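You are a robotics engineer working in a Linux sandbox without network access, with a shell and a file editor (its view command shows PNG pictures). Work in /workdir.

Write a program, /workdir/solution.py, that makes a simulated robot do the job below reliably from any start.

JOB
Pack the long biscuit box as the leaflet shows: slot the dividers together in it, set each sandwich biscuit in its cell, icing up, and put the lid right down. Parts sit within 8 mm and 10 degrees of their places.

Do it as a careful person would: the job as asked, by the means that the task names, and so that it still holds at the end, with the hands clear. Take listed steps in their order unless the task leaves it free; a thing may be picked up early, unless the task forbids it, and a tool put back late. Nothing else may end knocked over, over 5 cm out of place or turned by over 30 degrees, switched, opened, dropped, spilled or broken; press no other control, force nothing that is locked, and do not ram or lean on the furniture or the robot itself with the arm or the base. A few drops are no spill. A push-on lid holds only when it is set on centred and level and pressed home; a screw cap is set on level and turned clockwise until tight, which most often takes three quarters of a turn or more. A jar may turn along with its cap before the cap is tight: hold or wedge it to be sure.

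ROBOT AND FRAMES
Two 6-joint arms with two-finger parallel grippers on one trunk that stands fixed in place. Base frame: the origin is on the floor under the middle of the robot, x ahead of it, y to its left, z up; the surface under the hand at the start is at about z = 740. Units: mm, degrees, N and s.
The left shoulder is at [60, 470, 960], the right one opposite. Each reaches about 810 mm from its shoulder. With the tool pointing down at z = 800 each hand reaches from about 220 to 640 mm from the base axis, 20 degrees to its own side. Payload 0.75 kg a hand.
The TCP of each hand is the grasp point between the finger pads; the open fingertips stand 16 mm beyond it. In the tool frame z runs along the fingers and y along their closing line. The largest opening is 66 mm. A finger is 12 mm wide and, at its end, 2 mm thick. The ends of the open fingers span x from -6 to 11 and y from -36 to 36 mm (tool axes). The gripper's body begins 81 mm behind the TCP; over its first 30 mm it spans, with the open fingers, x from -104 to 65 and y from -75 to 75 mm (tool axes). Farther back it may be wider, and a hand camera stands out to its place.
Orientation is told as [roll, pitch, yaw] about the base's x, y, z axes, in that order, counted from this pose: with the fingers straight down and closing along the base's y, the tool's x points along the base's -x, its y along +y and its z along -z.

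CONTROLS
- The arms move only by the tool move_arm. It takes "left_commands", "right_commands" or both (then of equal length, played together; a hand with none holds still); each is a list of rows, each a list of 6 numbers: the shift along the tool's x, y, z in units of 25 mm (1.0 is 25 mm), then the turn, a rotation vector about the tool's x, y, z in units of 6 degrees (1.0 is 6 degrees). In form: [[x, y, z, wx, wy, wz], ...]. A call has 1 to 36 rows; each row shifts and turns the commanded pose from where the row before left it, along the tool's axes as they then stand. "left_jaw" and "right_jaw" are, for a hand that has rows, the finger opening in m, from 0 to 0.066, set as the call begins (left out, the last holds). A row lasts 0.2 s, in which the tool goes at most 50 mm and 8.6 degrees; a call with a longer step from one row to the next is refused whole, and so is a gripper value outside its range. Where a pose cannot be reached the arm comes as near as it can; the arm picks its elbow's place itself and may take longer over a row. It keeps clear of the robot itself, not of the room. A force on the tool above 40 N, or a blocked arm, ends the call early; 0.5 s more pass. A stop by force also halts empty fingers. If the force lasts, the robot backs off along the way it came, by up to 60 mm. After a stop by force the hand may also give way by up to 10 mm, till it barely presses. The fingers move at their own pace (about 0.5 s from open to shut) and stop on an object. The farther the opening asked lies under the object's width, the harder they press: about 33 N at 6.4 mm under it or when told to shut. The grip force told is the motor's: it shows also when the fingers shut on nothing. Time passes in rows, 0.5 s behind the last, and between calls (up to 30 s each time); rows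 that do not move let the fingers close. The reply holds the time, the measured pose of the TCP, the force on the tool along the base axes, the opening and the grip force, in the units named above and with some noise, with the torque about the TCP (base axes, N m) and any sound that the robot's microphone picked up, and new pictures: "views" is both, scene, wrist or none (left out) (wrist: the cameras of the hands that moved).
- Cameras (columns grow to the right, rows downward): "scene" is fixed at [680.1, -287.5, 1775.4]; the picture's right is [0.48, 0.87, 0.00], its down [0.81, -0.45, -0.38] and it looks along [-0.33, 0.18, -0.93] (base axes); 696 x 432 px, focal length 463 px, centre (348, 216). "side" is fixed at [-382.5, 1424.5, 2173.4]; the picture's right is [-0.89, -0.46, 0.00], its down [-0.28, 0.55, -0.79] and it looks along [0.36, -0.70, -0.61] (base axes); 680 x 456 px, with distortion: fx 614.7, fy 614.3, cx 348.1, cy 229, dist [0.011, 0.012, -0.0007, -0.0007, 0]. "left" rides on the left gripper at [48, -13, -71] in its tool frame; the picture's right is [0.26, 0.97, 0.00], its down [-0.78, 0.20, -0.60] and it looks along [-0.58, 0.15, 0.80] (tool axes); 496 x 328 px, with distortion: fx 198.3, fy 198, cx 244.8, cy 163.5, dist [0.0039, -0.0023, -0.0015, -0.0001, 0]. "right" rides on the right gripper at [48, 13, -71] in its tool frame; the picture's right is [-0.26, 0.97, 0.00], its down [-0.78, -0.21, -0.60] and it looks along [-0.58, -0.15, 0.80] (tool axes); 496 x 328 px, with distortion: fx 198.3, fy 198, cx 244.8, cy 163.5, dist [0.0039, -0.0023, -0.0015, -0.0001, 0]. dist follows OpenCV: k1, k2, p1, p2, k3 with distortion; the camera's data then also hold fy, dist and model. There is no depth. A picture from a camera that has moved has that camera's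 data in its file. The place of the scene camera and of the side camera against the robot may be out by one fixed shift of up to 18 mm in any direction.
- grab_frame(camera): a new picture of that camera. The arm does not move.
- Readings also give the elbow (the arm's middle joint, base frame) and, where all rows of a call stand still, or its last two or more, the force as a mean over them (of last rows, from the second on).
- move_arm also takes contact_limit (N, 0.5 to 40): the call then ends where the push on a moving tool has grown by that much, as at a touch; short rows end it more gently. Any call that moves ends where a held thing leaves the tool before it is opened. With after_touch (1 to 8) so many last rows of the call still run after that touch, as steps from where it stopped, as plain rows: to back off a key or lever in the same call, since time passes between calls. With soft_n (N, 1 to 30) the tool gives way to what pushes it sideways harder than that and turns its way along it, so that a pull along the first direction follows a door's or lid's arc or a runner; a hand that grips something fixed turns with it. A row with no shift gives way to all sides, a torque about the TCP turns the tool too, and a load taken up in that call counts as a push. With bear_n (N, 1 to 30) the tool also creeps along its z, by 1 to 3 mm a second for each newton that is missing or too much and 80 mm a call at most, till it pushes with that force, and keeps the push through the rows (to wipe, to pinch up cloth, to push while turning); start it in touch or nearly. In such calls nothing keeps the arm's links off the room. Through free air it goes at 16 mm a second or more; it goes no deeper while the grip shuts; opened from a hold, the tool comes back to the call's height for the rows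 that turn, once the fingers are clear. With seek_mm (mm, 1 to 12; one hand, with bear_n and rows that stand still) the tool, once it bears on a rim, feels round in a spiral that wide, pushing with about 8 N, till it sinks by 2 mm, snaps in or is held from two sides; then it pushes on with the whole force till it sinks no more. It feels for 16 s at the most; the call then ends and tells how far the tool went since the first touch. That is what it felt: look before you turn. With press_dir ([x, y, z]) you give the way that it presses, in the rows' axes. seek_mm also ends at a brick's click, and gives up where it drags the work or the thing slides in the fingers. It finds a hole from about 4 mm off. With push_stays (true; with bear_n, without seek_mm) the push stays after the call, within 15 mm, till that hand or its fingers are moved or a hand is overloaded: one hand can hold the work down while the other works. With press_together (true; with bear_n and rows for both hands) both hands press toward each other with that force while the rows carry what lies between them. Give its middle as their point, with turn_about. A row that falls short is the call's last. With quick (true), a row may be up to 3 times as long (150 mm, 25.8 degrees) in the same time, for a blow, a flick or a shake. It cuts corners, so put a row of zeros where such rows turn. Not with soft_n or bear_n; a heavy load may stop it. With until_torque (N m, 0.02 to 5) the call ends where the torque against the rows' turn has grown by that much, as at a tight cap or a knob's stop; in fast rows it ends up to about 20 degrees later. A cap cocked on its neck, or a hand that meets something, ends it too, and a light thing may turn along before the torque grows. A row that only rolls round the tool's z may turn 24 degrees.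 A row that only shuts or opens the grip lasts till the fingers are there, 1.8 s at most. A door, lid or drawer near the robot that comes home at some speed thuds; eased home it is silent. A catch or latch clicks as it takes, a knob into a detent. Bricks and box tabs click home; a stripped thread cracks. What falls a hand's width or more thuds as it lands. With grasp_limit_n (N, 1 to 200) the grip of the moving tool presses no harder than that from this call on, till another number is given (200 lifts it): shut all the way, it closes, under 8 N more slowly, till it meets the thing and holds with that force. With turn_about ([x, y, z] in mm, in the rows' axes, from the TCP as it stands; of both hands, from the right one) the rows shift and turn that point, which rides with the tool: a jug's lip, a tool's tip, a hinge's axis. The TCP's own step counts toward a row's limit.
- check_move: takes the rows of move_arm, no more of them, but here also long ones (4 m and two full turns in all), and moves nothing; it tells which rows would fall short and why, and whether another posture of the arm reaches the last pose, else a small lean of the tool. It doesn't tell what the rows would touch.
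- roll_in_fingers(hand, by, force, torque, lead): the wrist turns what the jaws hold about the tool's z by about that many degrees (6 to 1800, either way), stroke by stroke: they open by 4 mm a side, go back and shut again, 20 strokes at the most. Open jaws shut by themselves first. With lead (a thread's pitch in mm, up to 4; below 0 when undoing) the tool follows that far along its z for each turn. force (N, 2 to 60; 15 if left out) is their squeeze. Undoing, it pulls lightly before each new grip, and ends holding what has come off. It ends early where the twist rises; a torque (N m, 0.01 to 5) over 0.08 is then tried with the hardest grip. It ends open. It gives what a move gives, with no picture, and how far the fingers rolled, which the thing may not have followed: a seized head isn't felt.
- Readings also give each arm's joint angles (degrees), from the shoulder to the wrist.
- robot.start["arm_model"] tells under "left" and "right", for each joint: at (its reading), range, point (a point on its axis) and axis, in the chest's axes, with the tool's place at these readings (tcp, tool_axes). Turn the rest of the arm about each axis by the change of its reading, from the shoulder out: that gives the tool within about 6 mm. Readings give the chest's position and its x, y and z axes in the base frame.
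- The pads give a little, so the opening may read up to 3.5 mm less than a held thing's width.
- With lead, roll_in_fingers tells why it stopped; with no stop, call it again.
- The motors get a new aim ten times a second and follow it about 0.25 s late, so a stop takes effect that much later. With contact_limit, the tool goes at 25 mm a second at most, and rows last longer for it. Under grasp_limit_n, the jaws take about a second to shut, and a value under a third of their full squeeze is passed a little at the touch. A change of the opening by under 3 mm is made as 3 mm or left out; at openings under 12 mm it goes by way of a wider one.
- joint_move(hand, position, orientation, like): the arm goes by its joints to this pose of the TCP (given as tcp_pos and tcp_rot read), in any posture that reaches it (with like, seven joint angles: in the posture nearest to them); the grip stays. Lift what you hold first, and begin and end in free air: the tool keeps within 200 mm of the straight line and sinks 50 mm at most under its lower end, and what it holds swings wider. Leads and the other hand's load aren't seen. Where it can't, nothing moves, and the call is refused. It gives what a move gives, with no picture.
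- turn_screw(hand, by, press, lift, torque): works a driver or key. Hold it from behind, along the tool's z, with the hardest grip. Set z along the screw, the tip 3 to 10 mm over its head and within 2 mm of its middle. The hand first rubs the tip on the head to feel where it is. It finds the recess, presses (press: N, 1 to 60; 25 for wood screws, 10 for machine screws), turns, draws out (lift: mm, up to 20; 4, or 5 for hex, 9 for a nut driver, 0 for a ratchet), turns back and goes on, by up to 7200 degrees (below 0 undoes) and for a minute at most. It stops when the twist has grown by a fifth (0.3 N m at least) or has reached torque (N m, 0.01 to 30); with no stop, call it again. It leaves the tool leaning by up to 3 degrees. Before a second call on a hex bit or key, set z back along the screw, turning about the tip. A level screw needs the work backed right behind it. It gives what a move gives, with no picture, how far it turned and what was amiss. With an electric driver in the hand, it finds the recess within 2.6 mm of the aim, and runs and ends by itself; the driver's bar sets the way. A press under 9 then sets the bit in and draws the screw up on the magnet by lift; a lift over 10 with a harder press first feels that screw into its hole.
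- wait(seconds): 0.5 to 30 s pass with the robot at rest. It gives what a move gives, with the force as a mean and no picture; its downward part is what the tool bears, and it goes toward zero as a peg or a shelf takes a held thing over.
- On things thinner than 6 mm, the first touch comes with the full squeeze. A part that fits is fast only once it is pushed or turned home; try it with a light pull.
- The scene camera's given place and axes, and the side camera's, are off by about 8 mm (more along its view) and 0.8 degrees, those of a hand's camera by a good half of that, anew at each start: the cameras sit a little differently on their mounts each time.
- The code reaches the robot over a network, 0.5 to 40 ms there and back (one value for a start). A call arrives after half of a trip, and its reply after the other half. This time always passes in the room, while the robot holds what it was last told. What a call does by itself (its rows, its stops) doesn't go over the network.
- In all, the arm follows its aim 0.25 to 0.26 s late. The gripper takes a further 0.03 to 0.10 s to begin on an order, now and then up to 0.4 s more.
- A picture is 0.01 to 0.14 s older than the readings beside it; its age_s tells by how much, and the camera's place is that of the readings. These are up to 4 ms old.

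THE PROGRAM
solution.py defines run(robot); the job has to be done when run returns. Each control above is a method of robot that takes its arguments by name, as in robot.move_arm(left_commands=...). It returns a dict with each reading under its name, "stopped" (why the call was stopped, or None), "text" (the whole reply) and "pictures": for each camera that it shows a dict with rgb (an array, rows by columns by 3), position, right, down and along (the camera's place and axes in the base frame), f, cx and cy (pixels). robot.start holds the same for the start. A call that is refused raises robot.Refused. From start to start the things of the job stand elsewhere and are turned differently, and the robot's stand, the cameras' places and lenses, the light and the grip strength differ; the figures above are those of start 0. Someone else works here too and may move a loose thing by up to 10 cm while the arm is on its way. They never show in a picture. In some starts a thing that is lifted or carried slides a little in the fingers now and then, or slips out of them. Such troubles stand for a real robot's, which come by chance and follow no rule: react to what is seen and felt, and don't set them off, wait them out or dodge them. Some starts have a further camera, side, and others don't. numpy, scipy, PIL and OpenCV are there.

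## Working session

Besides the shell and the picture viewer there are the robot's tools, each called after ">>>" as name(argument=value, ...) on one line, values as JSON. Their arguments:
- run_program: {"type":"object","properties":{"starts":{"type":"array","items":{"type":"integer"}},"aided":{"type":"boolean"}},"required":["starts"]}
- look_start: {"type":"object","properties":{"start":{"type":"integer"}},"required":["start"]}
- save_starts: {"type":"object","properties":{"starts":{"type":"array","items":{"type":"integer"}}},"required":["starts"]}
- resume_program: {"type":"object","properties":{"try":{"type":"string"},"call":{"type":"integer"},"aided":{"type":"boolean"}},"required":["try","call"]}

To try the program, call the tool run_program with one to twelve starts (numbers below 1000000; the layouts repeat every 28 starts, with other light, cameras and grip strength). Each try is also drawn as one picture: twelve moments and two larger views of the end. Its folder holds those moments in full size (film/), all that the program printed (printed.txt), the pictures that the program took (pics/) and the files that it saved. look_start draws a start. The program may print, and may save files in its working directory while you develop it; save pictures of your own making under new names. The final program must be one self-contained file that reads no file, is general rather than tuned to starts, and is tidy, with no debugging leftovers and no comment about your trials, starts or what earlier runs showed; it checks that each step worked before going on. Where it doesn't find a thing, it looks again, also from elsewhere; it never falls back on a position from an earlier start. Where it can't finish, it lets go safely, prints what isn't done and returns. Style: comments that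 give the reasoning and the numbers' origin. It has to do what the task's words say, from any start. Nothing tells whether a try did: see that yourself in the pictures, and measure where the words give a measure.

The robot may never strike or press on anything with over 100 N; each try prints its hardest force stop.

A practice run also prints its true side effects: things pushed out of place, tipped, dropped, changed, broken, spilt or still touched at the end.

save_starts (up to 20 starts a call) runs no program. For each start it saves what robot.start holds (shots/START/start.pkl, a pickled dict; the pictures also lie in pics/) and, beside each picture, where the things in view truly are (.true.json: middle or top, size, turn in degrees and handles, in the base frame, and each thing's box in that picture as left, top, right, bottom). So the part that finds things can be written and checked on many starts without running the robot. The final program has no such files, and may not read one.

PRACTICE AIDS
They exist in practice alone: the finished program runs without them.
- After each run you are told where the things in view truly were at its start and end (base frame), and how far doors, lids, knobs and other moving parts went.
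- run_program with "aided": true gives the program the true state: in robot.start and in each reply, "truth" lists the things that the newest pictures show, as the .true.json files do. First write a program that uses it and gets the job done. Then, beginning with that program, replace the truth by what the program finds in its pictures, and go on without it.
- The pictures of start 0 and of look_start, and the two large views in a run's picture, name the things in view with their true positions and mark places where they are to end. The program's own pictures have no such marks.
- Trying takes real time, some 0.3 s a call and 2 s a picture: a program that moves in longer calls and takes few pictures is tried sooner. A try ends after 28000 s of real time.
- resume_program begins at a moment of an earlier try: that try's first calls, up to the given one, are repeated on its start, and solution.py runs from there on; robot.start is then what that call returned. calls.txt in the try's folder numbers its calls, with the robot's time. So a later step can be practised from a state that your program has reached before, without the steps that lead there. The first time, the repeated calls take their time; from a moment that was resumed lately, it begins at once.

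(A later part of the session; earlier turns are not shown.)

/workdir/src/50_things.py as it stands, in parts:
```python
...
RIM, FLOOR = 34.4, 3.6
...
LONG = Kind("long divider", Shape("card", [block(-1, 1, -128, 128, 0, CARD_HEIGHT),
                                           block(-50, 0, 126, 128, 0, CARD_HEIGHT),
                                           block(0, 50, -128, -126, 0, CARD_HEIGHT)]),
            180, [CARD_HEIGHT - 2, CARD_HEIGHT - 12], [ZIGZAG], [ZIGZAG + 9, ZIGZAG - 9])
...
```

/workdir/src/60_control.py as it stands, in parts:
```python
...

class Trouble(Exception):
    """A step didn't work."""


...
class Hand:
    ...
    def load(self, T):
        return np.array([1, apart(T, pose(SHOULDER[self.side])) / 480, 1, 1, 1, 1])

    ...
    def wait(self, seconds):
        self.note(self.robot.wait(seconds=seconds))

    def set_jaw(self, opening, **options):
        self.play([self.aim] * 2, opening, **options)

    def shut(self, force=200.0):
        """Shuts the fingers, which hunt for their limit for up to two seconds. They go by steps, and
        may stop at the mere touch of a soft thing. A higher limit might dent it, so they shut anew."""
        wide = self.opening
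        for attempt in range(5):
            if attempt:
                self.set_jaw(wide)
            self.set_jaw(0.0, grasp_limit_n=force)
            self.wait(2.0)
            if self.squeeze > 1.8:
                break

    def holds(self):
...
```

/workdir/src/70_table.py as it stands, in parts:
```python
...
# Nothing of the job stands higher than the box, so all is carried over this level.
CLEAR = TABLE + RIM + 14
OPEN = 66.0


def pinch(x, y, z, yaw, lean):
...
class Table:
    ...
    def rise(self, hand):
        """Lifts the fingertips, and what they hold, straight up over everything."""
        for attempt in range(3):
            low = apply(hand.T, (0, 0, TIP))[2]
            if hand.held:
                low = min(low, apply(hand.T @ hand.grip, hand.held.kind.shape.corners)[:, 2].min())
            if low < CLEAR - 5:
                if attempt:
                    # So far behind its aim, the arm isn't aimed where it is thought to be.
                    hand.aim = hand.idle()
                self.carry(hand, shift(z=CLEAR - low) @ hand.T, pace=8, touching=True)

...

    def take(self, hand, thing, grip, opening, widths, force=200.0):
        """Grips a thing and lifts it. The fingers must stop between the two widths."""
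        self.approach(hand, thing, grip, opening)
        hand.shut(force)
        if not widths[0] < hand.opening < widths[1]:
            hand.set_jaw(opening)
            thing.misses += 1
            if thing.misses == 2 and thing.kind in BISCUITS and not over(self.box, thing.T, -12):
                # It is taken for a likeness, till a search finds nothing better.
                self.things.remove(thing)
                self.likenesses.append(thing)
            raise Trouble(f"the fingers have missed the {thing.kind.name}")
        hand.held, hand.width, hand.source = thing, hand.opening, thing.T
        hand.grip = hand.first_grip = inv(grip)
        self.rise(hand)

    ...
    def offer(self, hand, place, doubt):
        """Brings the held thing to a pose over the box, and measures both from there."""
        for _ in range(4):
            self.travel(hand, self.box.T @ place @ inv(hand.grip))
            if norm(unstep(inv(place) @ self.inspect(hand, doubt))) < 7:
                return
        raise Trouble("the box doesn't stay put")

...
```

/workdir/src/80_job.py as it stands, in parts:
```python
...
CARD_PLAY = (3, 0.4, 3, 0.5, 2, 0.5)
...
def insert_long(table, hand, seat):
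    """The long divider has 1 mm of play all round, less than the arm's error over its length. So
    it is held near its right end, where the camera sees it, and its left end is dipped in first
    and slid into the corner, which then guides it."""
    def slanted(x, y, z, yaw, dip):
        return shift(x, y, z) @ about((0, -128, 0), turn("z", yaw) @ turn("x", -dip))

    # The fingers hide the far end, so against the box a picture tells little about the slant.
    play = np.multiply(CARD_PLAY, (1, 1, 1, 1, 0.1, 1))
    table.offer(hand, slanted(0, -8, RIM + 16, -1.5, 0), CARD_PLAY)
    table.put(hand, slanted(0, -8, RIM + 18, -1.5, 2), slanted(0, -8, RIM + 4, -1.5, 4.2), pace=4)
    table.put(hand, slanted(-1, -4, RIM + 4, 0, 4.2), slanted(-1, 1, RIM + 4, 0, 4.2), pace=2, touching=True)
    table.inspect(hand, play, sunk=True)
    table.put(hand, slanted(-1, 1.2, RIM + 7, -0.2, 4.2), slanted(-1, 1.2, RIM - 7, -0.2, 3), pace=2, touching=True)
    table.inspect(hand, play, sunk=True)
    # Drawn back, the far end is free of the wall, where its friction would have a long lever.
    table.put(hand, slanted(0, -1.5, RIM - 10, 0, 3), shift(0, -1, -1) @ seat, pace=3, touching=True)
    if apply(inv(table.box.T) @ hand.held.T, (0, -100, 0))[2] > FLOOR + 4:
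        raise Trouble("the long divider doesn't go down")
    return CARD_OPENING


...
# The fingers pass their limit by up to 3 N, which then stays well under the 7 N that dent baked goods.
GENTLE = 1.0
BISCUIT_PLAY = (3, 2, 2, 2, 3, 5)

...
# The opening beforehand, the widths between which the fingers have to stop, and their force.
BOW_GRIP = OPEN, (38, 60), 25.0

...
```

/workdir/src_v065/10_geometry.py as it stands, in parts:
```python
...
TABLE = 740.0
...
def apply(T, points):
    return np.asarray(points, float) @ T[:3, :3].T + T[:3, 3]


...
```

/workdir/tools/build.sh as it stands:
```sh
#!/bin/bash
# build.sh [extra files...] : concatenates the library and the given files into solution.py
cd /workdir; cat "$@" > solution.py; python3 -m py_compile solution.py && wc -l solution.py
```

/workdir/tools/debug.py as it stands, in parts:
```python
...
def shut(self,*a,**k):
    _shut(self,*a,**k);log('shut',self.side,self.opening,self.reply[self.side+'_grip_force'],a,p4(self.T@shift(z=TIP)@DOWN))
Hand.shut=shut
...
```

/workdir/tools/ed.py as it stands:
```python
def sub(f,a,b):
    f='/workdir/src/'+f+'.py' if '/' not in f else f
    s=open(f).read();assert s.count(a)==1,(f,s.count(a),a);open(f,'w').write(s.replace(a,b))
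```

View /workdir/runs/068_start222/film.png

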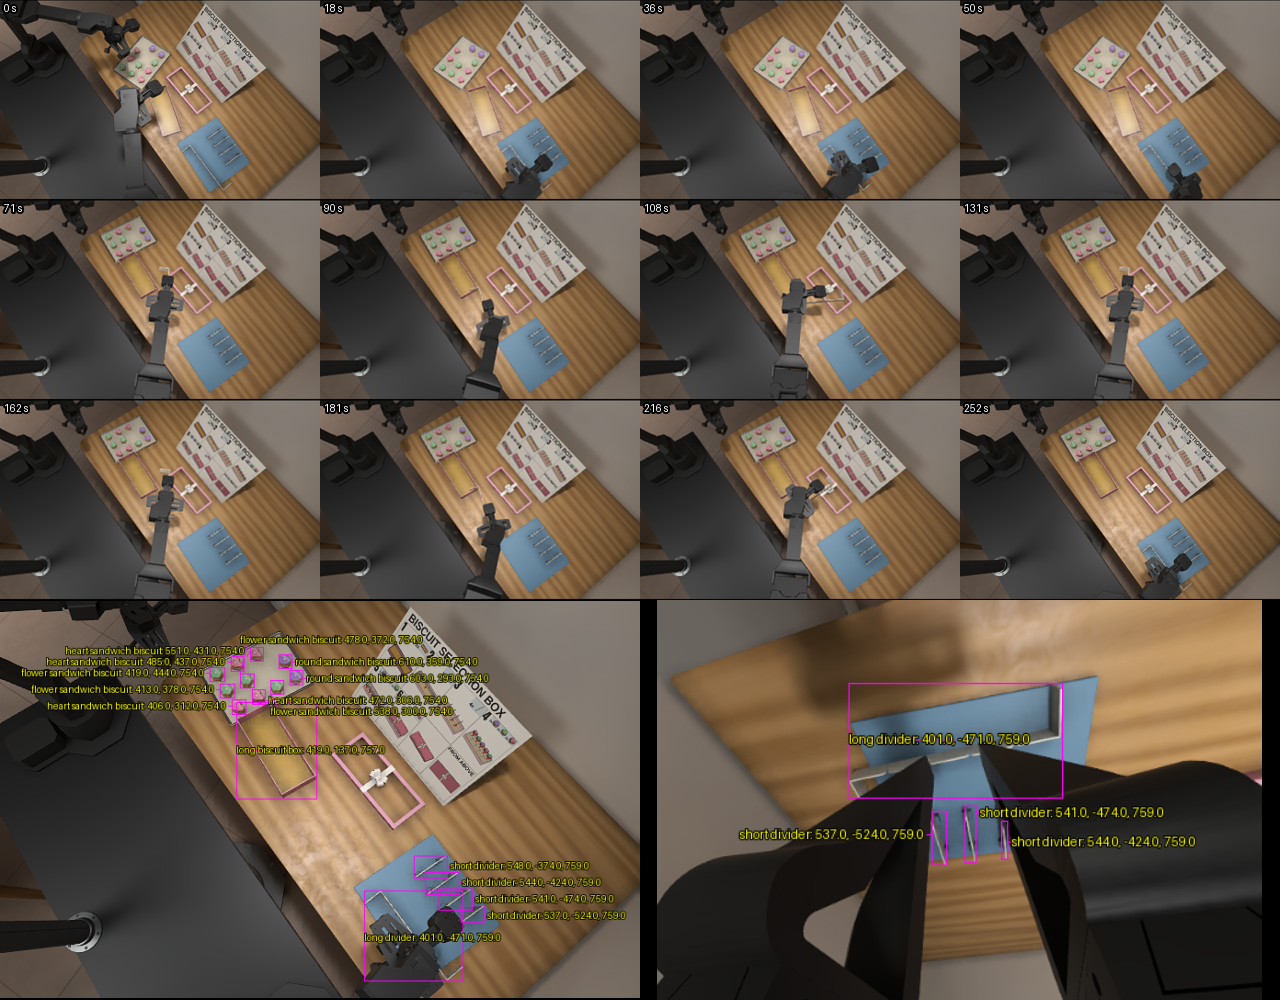

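```bash
cd /workdir && for s in 212 213 214 215 216 217 218 219 220 221 223; do echo -n "$s: "; grep '^shut' runs/068_start$s/log.txt | grep '(1.0' | awk '{printf "%s%s/%s ",substr($2,1,1),$3,$4}'; echo; done; python3 - <<'E'
import pickle,cv2,numpy as np
ims=[]
for s,idx in ((219,(99,100,101)),(221,(63,65,66))):
    D=pickle.load(open(f'/workdir/runs/068_start{s}/dbg.pkl','rb'))
    ims+=[cv2.imdecode(D['looks'][i-1]['picture']['rgb'],1)[::-1,::-1,::-1] for i in idx]
cv2.imwrite('/workdir/v_edge2.png',np.vstack([np.hstack(ims[:3]),np.hstack(ims[3:])]))
E
echo; grep -h "genexpr> long" runs/06[0-8]*/log.txt | awk -F'[][]' '{print $2}' | awk '{if ($5>1.2||$5<-1.2||$3>2.5||$3<-2.5) print}' | sort | uniq | head -40; grep -h "genexpr> long" runs/06[0-8]*/log.txt | wc -l
```

```text
212: r30.6/10.5 l31.0/2.4 l31.9/3.3 r31.2/3.7 l28.6/3.7 r35.6/1.1 l30.8/3.2 r30.4/2.8 l30.8/2.7 l30.1/3.9 l31.5/2.8 r29.7/3.6 l31.2/2.7 r29.9/3.8 l30.1/2.9 r30.1/3.8 
213: l33.1/1.5 l30.1/4.0 l30.8/2.1 l30.9/3.5 l31.0/4.2 r30.1/3.8 l30.9/3.3 l30.9/3.3 l32.7/3.2 l30.6/3.2 l31.3/3.0 r31.9/2.5 
214: l30.6/2.5 l28.6/8.6 l32.0/2.8 l29.2/4.5 l30.7/2.8 r28.9/2.3 l34.1/0.9 l33.8/1.2 l30.8/2.7 l30.6/3.0 l29.0/3.5 l30.3/3.0 r30.0/3.3 
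215: r31.1/2.4 l30.2/4.0 l31.4/3.1 l36.1/8.3 r35.8/0.9 r34.2/0.8 l31.4/2.4 l30.2/3.5 l31.4/3.8 l30.8/3.7 r30.5/3.1 l34.7/2.0 r29.4/3.8 
216: r30.1/3.4 l31.6/2.9 l30.8/4.2 r30.9/3.6 l31.0/3.3 r31.8/2.7 l30.9/4.1 l30.9/3.4 l32.2/3.2 l31.6/2.6 r30.4/3.7 l30.9/3.2 r31.0/3.3 
217: l30.5/3.5 l30.5/3.3 l32.1/3.2 l34.0/0.6 r33.5/2.9 l30.5/3.4 r31.3/2.4 l34.0/0.7 l30.0/3.0 l32.1/3.0 l30.5/3.7 r30.2/3.2 l30.0/3.7 r30.2/4.0 
218: l30.6/4.2 l30.6/3.3 l31.6/3.8 l30.4/3.0 l30.6/3.2 r29.9/3.5 l29.9/3.7 l30.9/3.2 l35.4/0.5 l30.6/3.3 l30.4/3.1 r30.9/3.3 
219: r30.7/3.3 l31.0/2.7 r30.7/3.4 l31.3/3.5 r31.6/3.3 r34.2/1.1 l31.0/3.5 r28.7/4.0 l30.4/3.5 l30.7/2.5 l31.6/3.6 r32.2/2.8 l30.4/3.6 r31.0/3.2 l30.2/4.1 r34.2/0.2 
220: l33.4/1.9 l34.1/0.9 l33.0/2.1 l32.1/2.5 r34.5/2.5 l32.1/2.7 r32.1/2.9 l32.3/2.9 l31.9/2.7 l33.9/2.3 l34.1/1.3 r32.8/2.1 l32.8/2.3 r34.3/1.0 
221: l31.5/1.9 l29.4/3.6 l31.2/3.6 r29.3/2.9 l30.8/2.6 r31.7/1.9 
223: l32.0/3.2 l31.2/4.1 l32.0/4.0 r31.2/3.5 l30.8/3.5 r33.5/1.1 l32.0/2.6 l34.3/1.3 l32.8/3.6 l32.0/2.2 r30.8/3.9 l31.2/4.0 r34.3/0.9 

 0.09 -0.13  1.55 -0.16  4.53  0.22
 0.18 -0.03  1.08 -0.08  4.24  0.13
 0.22 -0.01  0.49 -0.    4.02  0.09
 0.26  0.03  0.25 -0.    3.82  0.05
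 0.66  0.06  5.9  -0.03  4.34  0.1 
 0.8   0.18  4.87 -0.02  3.94  0.06
180
```

View /workdir/v_edge2.png

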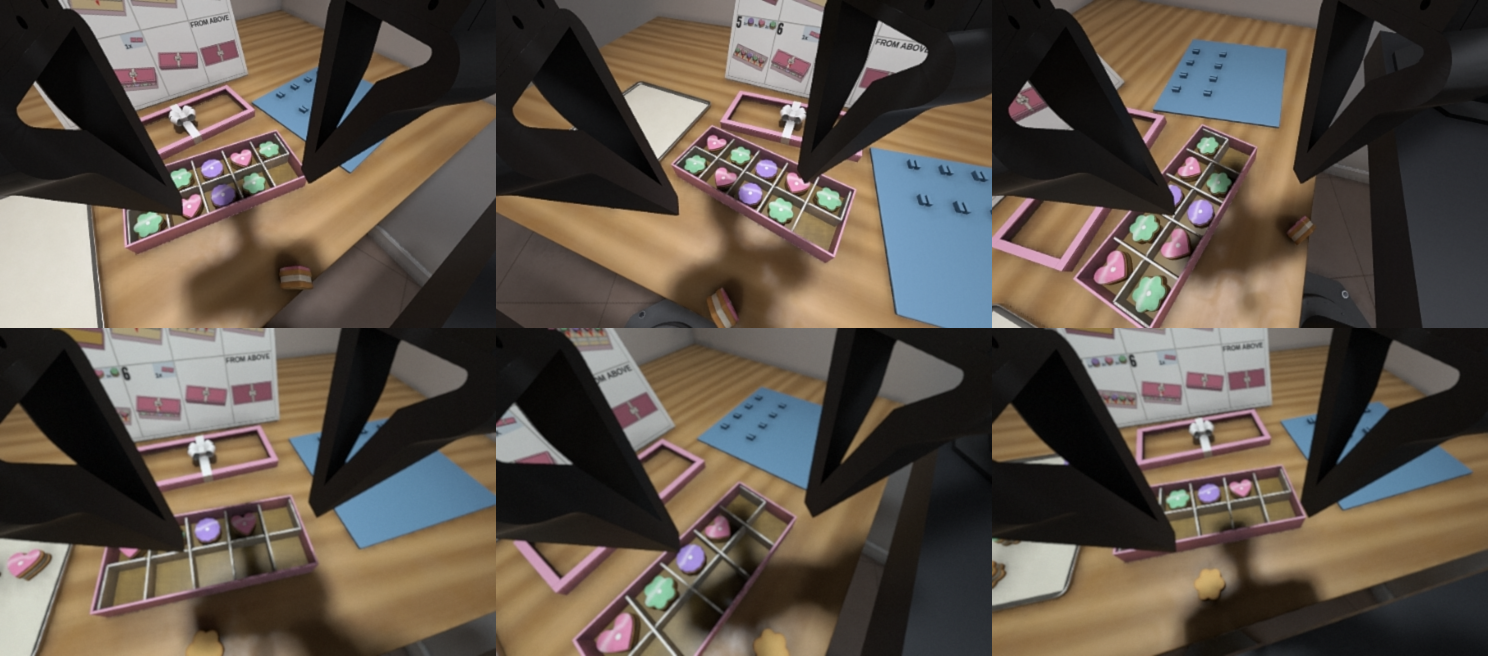

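```bash
cd /workdir && grep -A1 "^look.* open 0\.\|genexpr" runs/068_start222/log.txt | grep -B1 -A1 genexpr | grep "look\|genexpr" | cut -c1-120; python3 - <<'E'
import pickle,cv2,numpy as np
D=pickle.load(open('/workdir/runs/068_start222/dbg.pkl','rb'))
ims=[cv2.imdecode(D['looks'][i-1]['picture']['rgb'],1)[::-1,::-1,::-1] for i in (10,11,12,16,17,23)]
cv2.imwrite('/workdir/v_droop.png',np.vstack([np.hstack(ims[:3]),np.hstack(ims[3:])]))
E
```

```text
look 11 right t=59.8 open 0.8 sq 33.2 [376.7 -221.7 804.9] yaw 68.84 tilt 0.64 0.26
   fit 14 <genexpr> long divider m56 s0.97 pic 11 [ 0.8   0.18  4.87 -0.02  3.94  0.06]
   fit 15 <genexpr> long divider m58 s1.00 pic 11 [ 0.66  0.06  5.9  -0.03  4.34  0.1 ]
look 17 right t=90.7 open 0.8 sq 33.3 [378.5 -215.3 811.1] yaw 68.82 tilt 0.01 -4.48
   fit 37 <genexpr> long divider m59 s1.00 pic 17 [ 0.18 -0.03  1.08 -0.08  4.24  0.13]
   fit 38 <genexpr> long divider m59 s1.00 pic 17 [ 0.09 -0.13  1.55 -0.16  4.53  0.22]
look 23 right t=121.8 open 0.8 sq 33.1 [379.0 -216.3 811.8] yaw 69.37 tilt -0.46 -8.04
   fit 60 <genexpr> long divider m59 s1.00 pic 23 [-0.04 -0.09  0.24  0.04 -0.12 -0.09]
   fit 61 <genexpr> long divider m59 s1.00 pic 23 [-0.04 -0.1   0.3   0.05 -0.12 -0.1 ]
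look 29 right t=151.4 open 0.8 sq 33.0 [377.5 -216.5 811.0] yaw 69.36 tilt -0.36 -8.44
   fit 83 <genexpr> long divider m59 s1.00 pic 29 [ 0.26  0.03  0.25 -0.    3.82  0.05]
   fit 84 <genexpr> long divider m59 s1.00 pic 29 [ 0.22 -0.01  0.49 -0.    4.02  0.09]
look 35 right t=182.0 open 0.8 sq 32.5 [378.0 -216.0 810.3] yaw 69.19 tilt -0.11 -11.79
   fit 106 <genexpr> long divider m59 s1.00 pic 35 [ 0.01 -0.04  0.17  0.02  0.14  0.  ]
   fit 107 <genexpr> long divider m59 s1.00 pic 35 [-0.01 -0.06  0.25  0.03  0.17  0.02]
look 41 right t=211.7 open 0.8 sq 33.2 [378.1 -217.3 811.7] yaw 69.28 tilt -0.21 -12.00
   fit 129 <genexpr> long divider m59 s1.00 pic 41 [ 0.04 -0.02  0.06 -0.01  0.09  0.02]
   fit 130 <genexpr> long divider m59 s1.00 pic 41 [ 0.03 -0.03  0.09 -0.01  0.1   0.03]
```

View /workdir/v_droop.png

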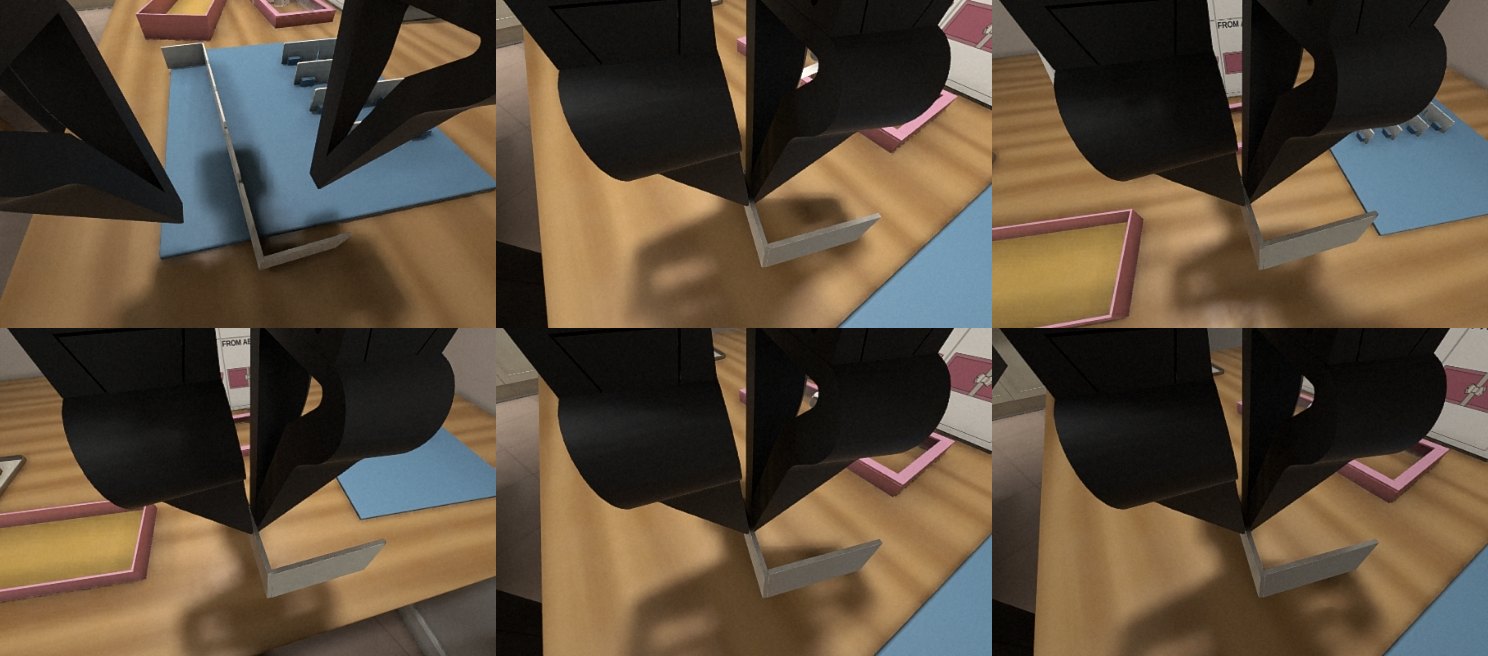

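```bash
cd /workdir && cat > /tmp/e3.py <<'E'
exec(open('/workdir/tools/ed.py').read())
sub('60_control','''    def shut(self, force=200.0):
        """Shuts the fingers, which hunt for their limit for up to two seconds. They go by steps, and
        may stop at the mere touch of a soft thing. A higher limit might dent it, so they shut anew."""
        wide = self.opening
        for attempt in range(5):
            if attempt:
                self.set_jaw(wide)
            self.set_jaw(0.0, grasp_limit_n=force)
            self.wait(2.0)
            if self.squeeze > 1.8:
                break
''','''    def shut(self, limits=HARD):
        """Shuts the fingers, which hunt for their force limit for up to two seconds. They go by steps,
        and may stop at the mere touch of a soft thing. Then they shut anew, with the next limit."""
        wide = self.opening
        for attempt, limit in enumerate(limits):
            if attempt:
                self.set_jaw(wide)
            self.set_jaw(0.0, grasp_limit_n=limit)
            squeezes = []
            for seconds in (1.0, 0.5, 0.5):
                self.wait(seconds)
                squeezes.append(self.squeeze)
            if np.median(squeezes) > FIRM:
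                break
''')
sub('60_control','''

class Trouble(Exception):''','''# The squeeze (N) under which a biscuit is apt to slip, and the force limit that lifts all limits.
FIRM, HARD = 2.3, (200.0,)


class Trouble(Exception):''')
sub('70_table','def take(self, hand, thing, grip, opening, widths, force=200.0):','def take(self, hand, thing, grip, opening, widths, limits=HARD):')
sub('70_table','hand.shut(force)','hand.shut(limits)')
sub('80_job','''GENTLE = 1.0
''','''GENTLE = 1.0, 1.0, 1.0, 1.5, 1.5, 2.0, 2.0, 2.5, 2.5, 3.0
''')
sub('80_job','BOW_GRIP = OPEN, (38, 60), 25.0','BOW_GRIP = OPEN, (38, 60), (25.0,)')
sub('70_table','''CLEAR = TABLE + RIM + 14
''','''CLEAR = TABLE + RIM + 14
# The long divider's far end sinks by 4 mm for each degree that it slides in the fingers, so it goes higher.
DROOP = 50.0
''')
sub('70_table','''                low = min(low, apply(hand.T @ hand.grip, hand.held.kind.shape.corners)[:, 2].min())
''','''                bottom = apply(hand.T @ hand.grip, hand.held.kind.shape.corners)[:, 2].min()
                low = min(low, bottom - DROOP * (hand.held.kind is LONG))
''')
sub('80_job','''    table.offer(hand, slanted(0, -8, RIM + 16, -1.5, 0), CARD_PLAY)
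''','''    for height in (RIM + 16 + DROOP, RIM + 16):
        table.offer(hand, slanted(0, -8, height, -1.5, 0), CARD_PLAY)
''')
E
python3 /tmp/e3.py && sed -i "s/_shut(self,\*a,\*\*k);log('shut',self.side,self.opening,self.reply\[self.side+'_grip_force'\],a,/t=self.reply['time'];_shut(self,*a,**k);log('shut',self.side,self.opening,self.reply[self.side+'_grip_force'],a and a[0][:1],round((self.reply['time']-t+1)\/3.9),/" tools/debug.py && grep -n "_shut(self" tools/debug.py && tools/build.sh src/*.py tools/debug.py
```

```text
54:    t=self.reply['time'];_shut(self,*a,**k);log('shut',self.side,self.opening,self.reply[self.side+'_grip_force'],a and a[0][:1],round((self.reply['time']-t+1)/3.9),p4(self.T@shift(z=TIP)@DOWN))
1720 solution.py
```

>>> run_program(starts=[222,219,221,214,92,220])

```text
start 222: the program ran to its end; ended at 1067 s after 642 calls; force stops 0; side effects: none; picture: runs/069_start222/film.png
truly, at the start (base frame, mm): long biscuit box middle [411.0, -118.0, 757.0], turned -109.0 degrees; long divider middle [400.0, -470.0, 759.0], turned 89.0 degrees; short divider middle [548.0, -374.0, 759.0], turned -4.0 degrees; short divider middle [544.0, -424.0, 759.0], turned -4.0 degrees; short divider middle [541.0, -474.0, 759.0], turned -4.0 degrees; short divider middle [537.0, -524.0, 759.0], turned -4.0 degrees; heart sandwich biscuit middle [475.0, 120.0, 754.0], turned -73.0 degrees; flower sandwich biscuit middle [374.0, 227.0, 754.0], turned -73.0 degrees; round sandwich biscuit middle [583.0, 221.0, 754.0], turned -73.0 degrees; heart sandwich biscuit middle [437.0, 246.0, 754.0], turned -73.0 degrees; flower sandwich biscuit middle [539.0, 139.0, 754.0], turned -73.0 degrees; flower sandwich biscuit middle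 [393.0, 164.0, 754.0], turned -73.0 degrees; heart sandwich biscuit middle [501.0, 265.0, 754.0], turned -73.0 degrees; round sandwich biscuit middle [602.0, 158.0, 754.0], turned -73.0 degrees; flower sandwich biscuit middle [456.0, 183.0, 754.0], turned -73.0 degrees; heart sandwich biscuit middle [412.0, 101.0, 754.0], turned -73.0 degrees
truly, at the end (base frame, mm): long biscuit box middle [413.0, -117.0, 757.0], turned -109.0 degrees; long divider middle [414.0, -117.0, 757.0], turned 71.0 degrees; short divider middle [389.0, -190.0, 757.0], turned -19.0 degrees; short divider middle [406.0, -141.0, 757.0], turned -19.0 degrees; short divider middle [423.0, -92.0, 757.0], turned -19.0 degrees; short divider middle [440.0, -43.0, 757.0], turned -26.0 degrees; heart sandwich biscuit middle [405.0, -55.0, 754.0], turned -109.0 degrees; flower sandwich biscuit middle [421.0, -9.0, 754.0], turned -109.0 degrees; round sandwich biscuit middle [438.0, -124.0, 754.0], turned -108.0 degrees; heart sandwich biscuit middle [357.0, -205.0, 754.0], turned -108.0 degrees; flower sandwich biscuit middle [404.0, -223.0, 754.0], turned -109.0 degrees; flower sandwich biscuit middle [372.0, -155.0, 754.0], turned -108.0 degrees; heart sandwich biscuit middle [421.0, -172.0, 754.0], turned -108.0 degrees; round sandwich biscuit middle [391.0, -107.0, 754.0], turned -107.0 degrees; flower sandwich biscuit middle [453.0, -77.0, 754.0], turned -109.0 degrees; heart sandwich biscuit middle [473.0, -26.0, 754.0], turned -106.0 degrees
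The box is packed and its lid is down.

start 219: the program ran to its end; ended at 1171 s after 707 calls; force stops 0; side effects: none; picture: runs/069_start219/film.png
truly, at the start (base frame, mm): long biscuit box middle [426.0, -170.0, 757.0], turned -100.0 degrees; long divider middle [373.0, -557.0, 759.0], turned -97.0 degrees; short divider middle [528.0, -403.0, 759.0], turned 7.0 degrees; short divider middle [534.0, -453.0, 759.0], turned 7.0 degrees; short divider middle [540.0, -503.0, 759.0], turned 7.0 degrees; short divider middle [546.0, -552.0, 759.0], turned 7.0 degrees; heart sandwich biscuit middle [427.0, 63.0, 754.0], turned -94.0 degrees; flower sandwich biscuit middle [371.0, 200.0, 754.0], turned -94.0 degrees; round sandwich biscuit middle [563.0, 120.0, 754.0], turned -94.0 degrees; heart sandwich biscuit middle [437.0, 195.0, 754.0], turned -94.0 degrees; flower sandwich biscuit middle [493.0, 59.0, 754.0], turned -94.0 degrees; flower sandwich biscuit middle [366.0, 134.0, 754.0], turned -94.0 degrees; heart sandwich biscuit middle [502.0, 190.0, 754.0], turned -94.0 degrees; round sandwich biscuit middle [559.0, 54.0, 754.0], turned -94.0 degrees; flower sandwich biscuit middle [432.0, 129.0, 754.0], turned -94.0 degrees; heart sandwich biscuit middle [361.0, 68.0, 754.0], turned -94.0 degrees
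truly, at the end (base frame, mm): long biscuit box middle [430.0, -164.0, 757.0], turned -100.0 degrees; long divider middle [430.0, -164.0, 757.0], turned 80.0 degrees; short divider middle [416.0, -241.0, 757.0], turned -10.0 degrees; short divider middle [425.0, -190.0, 757.0], turned -10.0 degrees; short divider middle [434.0, -138.0, 757.0], turned -11.0 degrees; short divider middle [443.0, -87.0, 757.0], turned -9.0 degrees; heart sandwich biscuit middle [447.0, -219.0, 754.0], turned -99.0 degrees; flower sandwich biscuit middle [462.0, -118.0, 754.0], turned -98.0 degrees; round sandwich biscuit middle [454.0, -169.0, 754.0], turned -100.0 degrees; heart sandwich biscuit middle [386.0, -260.0, 754.0], turned -99.0 degrees; flower sandwich biscuit middle [394.0, -210.0, 754.0], turned -100.0 degrees; flower sandwich biscuit middle [420.0, -59.0, 754.0], turned -101.0 degrees; heart sandwich biscuit middle [412.0, -109.0, 754.0], turned -100.0 degrees; round sandwich biscuit middle [404.0, -159.0, 754.0], turned -99.0 degrees; flower sandwich biscuit middle [438.0, -269.0, 754.0], turned -100.0 degrees; heart sandwich biscuit middle [475.0, -62.0, 754.0], turned -100.0 degrees
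Trouble: the right arm can't reach [493.  52. 774.].
Trouble: the left arm can't reach [ 419. -110.  785.].
Trouble: the left arm can't reach [ 420. -111.  808.].
The box is packed and its lid is down.

start 221: the program ran to its end; ended at 986 s after 605 calls; force stops 0; side effects: none; picture: runs/069_start221/film.png
truly, at the start (base frame, mm): long biscuit box middle [357.0, -115.0, 757.0], turned -94.0 degrees; long divider middle [366.0, -447.0, 759.0], turned 105.0 degrees; short divider middle [504.0, -373.0, 759.0], turned 2.0 degrees; short divider middle [506.0, -423.0, 759.0], turned 2.0 degrees; short divider middle [508.0, -473.0, 759.0], turned 2.0 degrees; short divider middle [510.0, -523.0, 759.0], turned 2.0 degrees; heart sandwich biscuit middle [399.0, 127.0, 754.0], turned -93.0 degrees; flower sandwich biscuit middle [340.0, 262.0, 754.0], turned -93.0 degrees; round sandwich biscuit middle [534.0, 187.0, 754.0], turned -93.0 degrees; heart sandwich biscuit middle [406.0, 259.0, 754.0], turned -93.0 degrees; flower sandwich biscuit middle [465.0, 124.0, 754.0], turned -93.0 degrees; flower sandwich biscuit middle [336.0, 197.0, 754.0], turned -93.0 degrees; heart sandwich biscuit middle [472.0, 256.0, 754.0], turned -93.0 degrees; round sandwich biscuit middle [531.0, 121.0, 754.0], turned -93.0 degrees; flower sandwich biscuit middle [402.0, 193.0, 754.0], turned -93.0 degrees; heart sandwich biscuit middle [333.0, 131.0, 754.0], turned -93.0 degrees
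truly, at the end (base frame, mm): long biscuit box middle [363.0, -104.0, 757.0], turned -94.0 degrees; long divider middle [363.0, -103.0, 757.0], turned -94.0 degrees; short divider middle [358.0, -181.0, 757.0], turned -4.0 degrees; short divider middle [365.0, -77.0, 757.0], turned -3.0 degrees; short divider middle [362.0, -129.0, 757.0], turned -4.0 degrees; short divider middle [368.0, -26.0, 757.0], turned -5.0 degrees; heart sandwich biscuit middle [339.0, -51.0, 754.0], turned -95.0 degrees; flower sandwich biscuit middle [382.0, -209.0, 754.0], turned -93.0 degrees; round sandwich biscuit middle [389.0, -106.0, 754.0], turned -94.0 degrees; heart sandwich biscuit middle [392.0, -1.0, 754.0], turned -93.0 degrees; flower sandwich biscuit middle [391.0, -55.0, 754.0], turned -95.0 degrees; flower sandwich biscuit middle [342.0, 1.0, 754.0], turned -94.0 degrees; heart sandwich biscuit middle [387.0, -158.0, 754.0], turned -95.0 degrees; round sandwich biscuit middle [336.0, -100.0, 754.0], turned -93.0 degrees; flower sandwich biscuit middle [332.0, -154.0, 754.0], turned -94.0 degrees; heart sandwich biscuit middle [329.0, -205.0, 754.0], turned -94.0 degrees
Trouble: the right arm can't reach [337. 128. 775.].
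The box is packed and its lid is down.

start 214: the program ran to its end; ended at 1079 s after 644 calls; force stops 0; side effects: none; picture: runs/069_start214/film.png
truly, at the start (base frame, mm): long biscuit box middle [438.0, -24.0, 757.0], turned -91.0 degrees; long divider middle [365.0, -400.0, 759.0], turned -107.0 degrees; short divider middle [541.0, -317.0, 759.0], turned -6.0 degrees; short divider middle [535.0, -367.0, 759.0], turned -6.0 degrees; short divider middle [530.0, -417.0, 759.0], turned -6.0 degrees; short divider middle [524.0, -466.0, 759.0], turned -6.0 degrees; heart sandwich biscuit middle [441.0, 181.0, 754.0], turned -92.0 degrees; flower sandwich biscuit middle [381.0, 315.0, 754.0], turned -92.0 degrees; round sandwich biscuit middle [576.0, 242.0, 754.0], turned -92.0 degrees; heart sandwich biscuit middle [446.0, 313.0, 754.0], turned -92.0 degrees; flower sandwich biscuit middle [507.0, 178.0, 754.0], turned -92.0 degrees; flower sandwich biscuit middle [378.0, 249.0, 754.0], turned -92.0 degrees; heart sandwich biscuit middle [512.0, 310.0, 754.0], turned -92.0 degrees; round sandwich biscuit middle [573.0, 176.0, 754.0], turned -92.0 degrees; flower sandwich biscuit middle [444.0, 247.0, 754.0], turned -92.0 degrees; heart sandwich biscuit middle [375.0, 184.0, 754.0], turned -92.0 degrees
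truly, at the end (base frame, mm): long biscuit box middle [414.0, -27.0, 757.0], turned -80.0 degrees; long divider middle [414.0, -26.0, 757.0], turned -80.0 degrees; short divider middle [426.0, -103.0, 757.0], turned 10.0 degrees; short divider middle [418.0, -52.0, 757.0], turned 9.0 degrees; short divider middle [401.0, 51.0, 757.0], turned 8.0 degrees; short divider middle [410.0, -1.0, 757.0], turned 9.0 degrees; heart sandwich biscuit middle [404.0, -131.0, 754.0], turned -80.0 degrees; flower sandwich biscuit middle [431.0, 30.0, 754.0], turned -81.0 degrees; round sandwich biscuit middle [442.0, -22.0, 754.0], turned -81.0 degrees; heart sandwich biscuit middle [421.0, 82.0, 754.0], turned -81.0 degrees; flower sandwich biscuit middle [396.0, -82.0, 754.0], turned -81.0 degrees; flower sandwich biscuit middle [370.0, 71.0, 754.0], turned -81.0 degrees; heart sandwich biscuit middle [448.0, -73.0, 754.0], turned -82.0 degrees; round sandwich biscuit middle [390.0, -28.0, 754.0], turned -80.0 degrees; flower sandwich biscuit middle [454.0, -126.0, 754.0], turned -79.0 degrees; heart sandwich biscuit middle [379.0, 21.0, 754.0], turned -82.0 degrees
Trouble: the short divider doesn't go into its slot.
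The box is packed and its lid is down.

start 92: the program ran to its end; ended at 1089 s after 661 calls; force stops 0; side effects: none; picture: runs/069_start92/film.png
truly, at the start (base frame, mm): long biscuit box middle [372.0, -60.0, 757.0], turned -85.0 degrees; long divider middle [315.0, -402.0, 759.0], turned 93.0 degrees; short divider middle [495.0, -292.0, 759.0], turned 7.0 degrees; short divider middle [501.0, -342.0, 759.0], turned 7.0 degrees; short divider middle [507.0, -392.0, 759.0], turned 7.0 degrees; short divider middle [512.0, -441.0, 759.0], turned 7.0 degrees; heart sandwich biscuit middle [410.0, 176.0, 754.0], turned -76.0 degrees; flower sandwich biscuit middle [313.0, 287.0, 754.0], turned -76.0 degrees; round sandwich biscuit middle [522.0, 273.0, 754.0], turned -76.0 degrees; heart sandwich biscuit middle [377.0, 304.0, 754.0], turned -76.0 degrees; flower sandwich biscuit middle [474.0, 192.0, 754.0], turned -76.0 degrees; flower sandwich biscuit middle [330.0, 223.0, 754.0], turned -76.0 degrees; heart sandwich biscuit middle [441.0, 320.0, 754.0], turned -76.0 degrees; round sandwich biscuit middle [538.0, 209.0, 754.0], turned -76.0 degrees; flower sandwich biscuit middle [394.0, 240.0, 754.0], turned -76.0 degrees; heart sandwich biscuit middle [346.0, 159.0, 754.0], turned -76.0 degrees
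truly, at the end (base frame, mm): long biscuit box middle [373.0, -47.0, 757.0], turned -84.0 degrees; long divider middle [374.0, -46.0, 757.0], turned 96.0 degrees; short divider middle [376.0, -73.0, 757.0], turned 6.0 degrees; short divider middle [381.0, -124.0, 757.0], turned 5.0 degrees; short divider middle [371.0, -20.0, 757.0], turned 6.0 degrees; short divider middle [366.0, 31.0, 757.0], turned 7.0 degrees; heart sandwich biscuit middle [340.0, 3.0, 754.0], turned -84.0 degrees; flower sandwich biscuit middle [408.0, -147.0, 754.0], turned -84.0 degrees; round sandwich biscuit middle [348.0, -48.0, 754.0], turned -84.0 degrees; heart sandwich biscuit middle [388.0, 60.0, 754.0], turned -85.0 degrees; flower sandwich biscuit middle [353.0, -100.0, 754.0], turned -84.0 degrees; flower sandwich biscuit middle [337.0, 54.0, 754.0], turned -84.0 degrees; heart sandwich biscuit middle [404.0, -96.0, 754.0], turned -84.0 degrees; round sandwich biscuit middle [402.0, -45.0, 754.0], turned -85.0 degrees; flower sandwich biscuit middle [394.0, 9.0, 754.0], turned -85.0 degrees; heart sandwich biscuit middle [355.0, -152.0, 754.0], turned -85.0 degrees
Trouble: the lid doesn't show in the fingers.
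Trouble: the lid doesn't show in the fingers.
The box is packed and its lid is down.

start 220: the program ran to its end; ended at 1394 s after 830 calls; force stops 0; side effects: none; picture: runs/069_start220/film.png
truly, at the start (base frame, mm): long biscuit box middle [428.0, -60.0, 757.0], turned -79.0 degrees; long divider middle [377.0, -368.0, 759.0], turned -96.0 degrees; short divider middle [515.0, -308.0, 759.0], turned -6.0 degrees; short divider middle [509.0, -358.0, 759.0], turned -6.0 degrees; short divider middle [504.0, -407.0, 759.0], turned -6.0 degrees; short divider middle [498.0, -457.0, 759.0], turned -6.0 degrees; heart sandwich biscuit middle [468.0, 159.0, 754.0], turned -89.0 degrees; flower sandwich biscuit middle [400.0, 290.0, 754.0], turned -89.0 degrees; round sandwich biscuit middle [599.0, 226.0, 754.0], turned -89.0 degrees; heart sandwich biscuit middle [466.0, 291.0, 754.0], turned -89.0 degrees; flower sandwich biscuit middle [534.0, 159.0, 754.0], turned -89.0 degrees; flower sandwich biscuit middle [401.0, 224.0, 754.0], turned -89.0 degrees; heart sandwich biscuit middle [532.0, 291.0, 754.0], turned -89.0 degrees; round sandwich biscuit middle [600.0, 160.0, 754.0], turned -89.0 degrees; flower sandwich biscuit middle [467.0, 224.0, 754.0], turned -89.0 degrees; heart sandwich biscuit middle [402.0, 158.0, 754.0], turned -89.0 degrees
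truly, at the end (base frame, mm): long biscuit box middle [429.0, -57.0, 757.0], turned -79.0 degrees; long divider middle [429.0, -57.0, 757.0], turned -79.0 degrees; short divider middle [443.0, -134.0, 757.0], turned 10.0 degrees; short divider middle [414.0, 19.0, 757.0], turned 11.0 degrees; short divider middle [434.0, -83.0, 757.0], turned 11.0 degrees; short divider middle [424.0, -32.0, 757.0], turned 11.0 degrees; heart sandwich biscuit middle [462.0, -105.0, 754.0], turned -80.0 degrees; flower sandwich biscuit middle [473.0, -154.0, 754.0], turned -79.0 degrees; round sandwich biscuit middle [456.0, -49.0, 754.0], turned -79.0 degrees; heart sandwich biscuit middle [494.0, 293.0, 762.0], turned -165.0 degrees; flower sandwich biscuit middle [410.0, -115.0, 754.0], turned -79.0 degrees; flower sandwich biscuit middle [384.0, 39.0, 754.0], turned -79.0 degrees; heart sandwich biscuit middle [434.0, 52.0, 754.0], turned -79.0 degrees; round sandwich biscuit middle [404.0, -64.0, 754.0], turned -79.0 degrees; flower sandwich biscuit middle [445.0, -1.0, 754.0], turned -80.0 degrees; heart sandwich biscuit middle [394.0, -13.0, 754.0], turned -80.0 degrees
Trouble: the heart isn't where it was.
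Trouble: the heart isn't where it was.
Trouble: there is no room on the table to hand a biscuit over.
Trouble: there is no room on the table to hand a biscuit over.
Trouble: there is no room on the table to hand a biscuit over.
Trouble: there is no room on the table to hand a biscuit over.
Trouble: there is no room on the table to hand a biscuit over.
Trouble: there is no room on the table to hand a biscuit over.
Trouble: there is no room on the table to hand a biscuit over.
Not done. Still to be packed: heart, lid.
```

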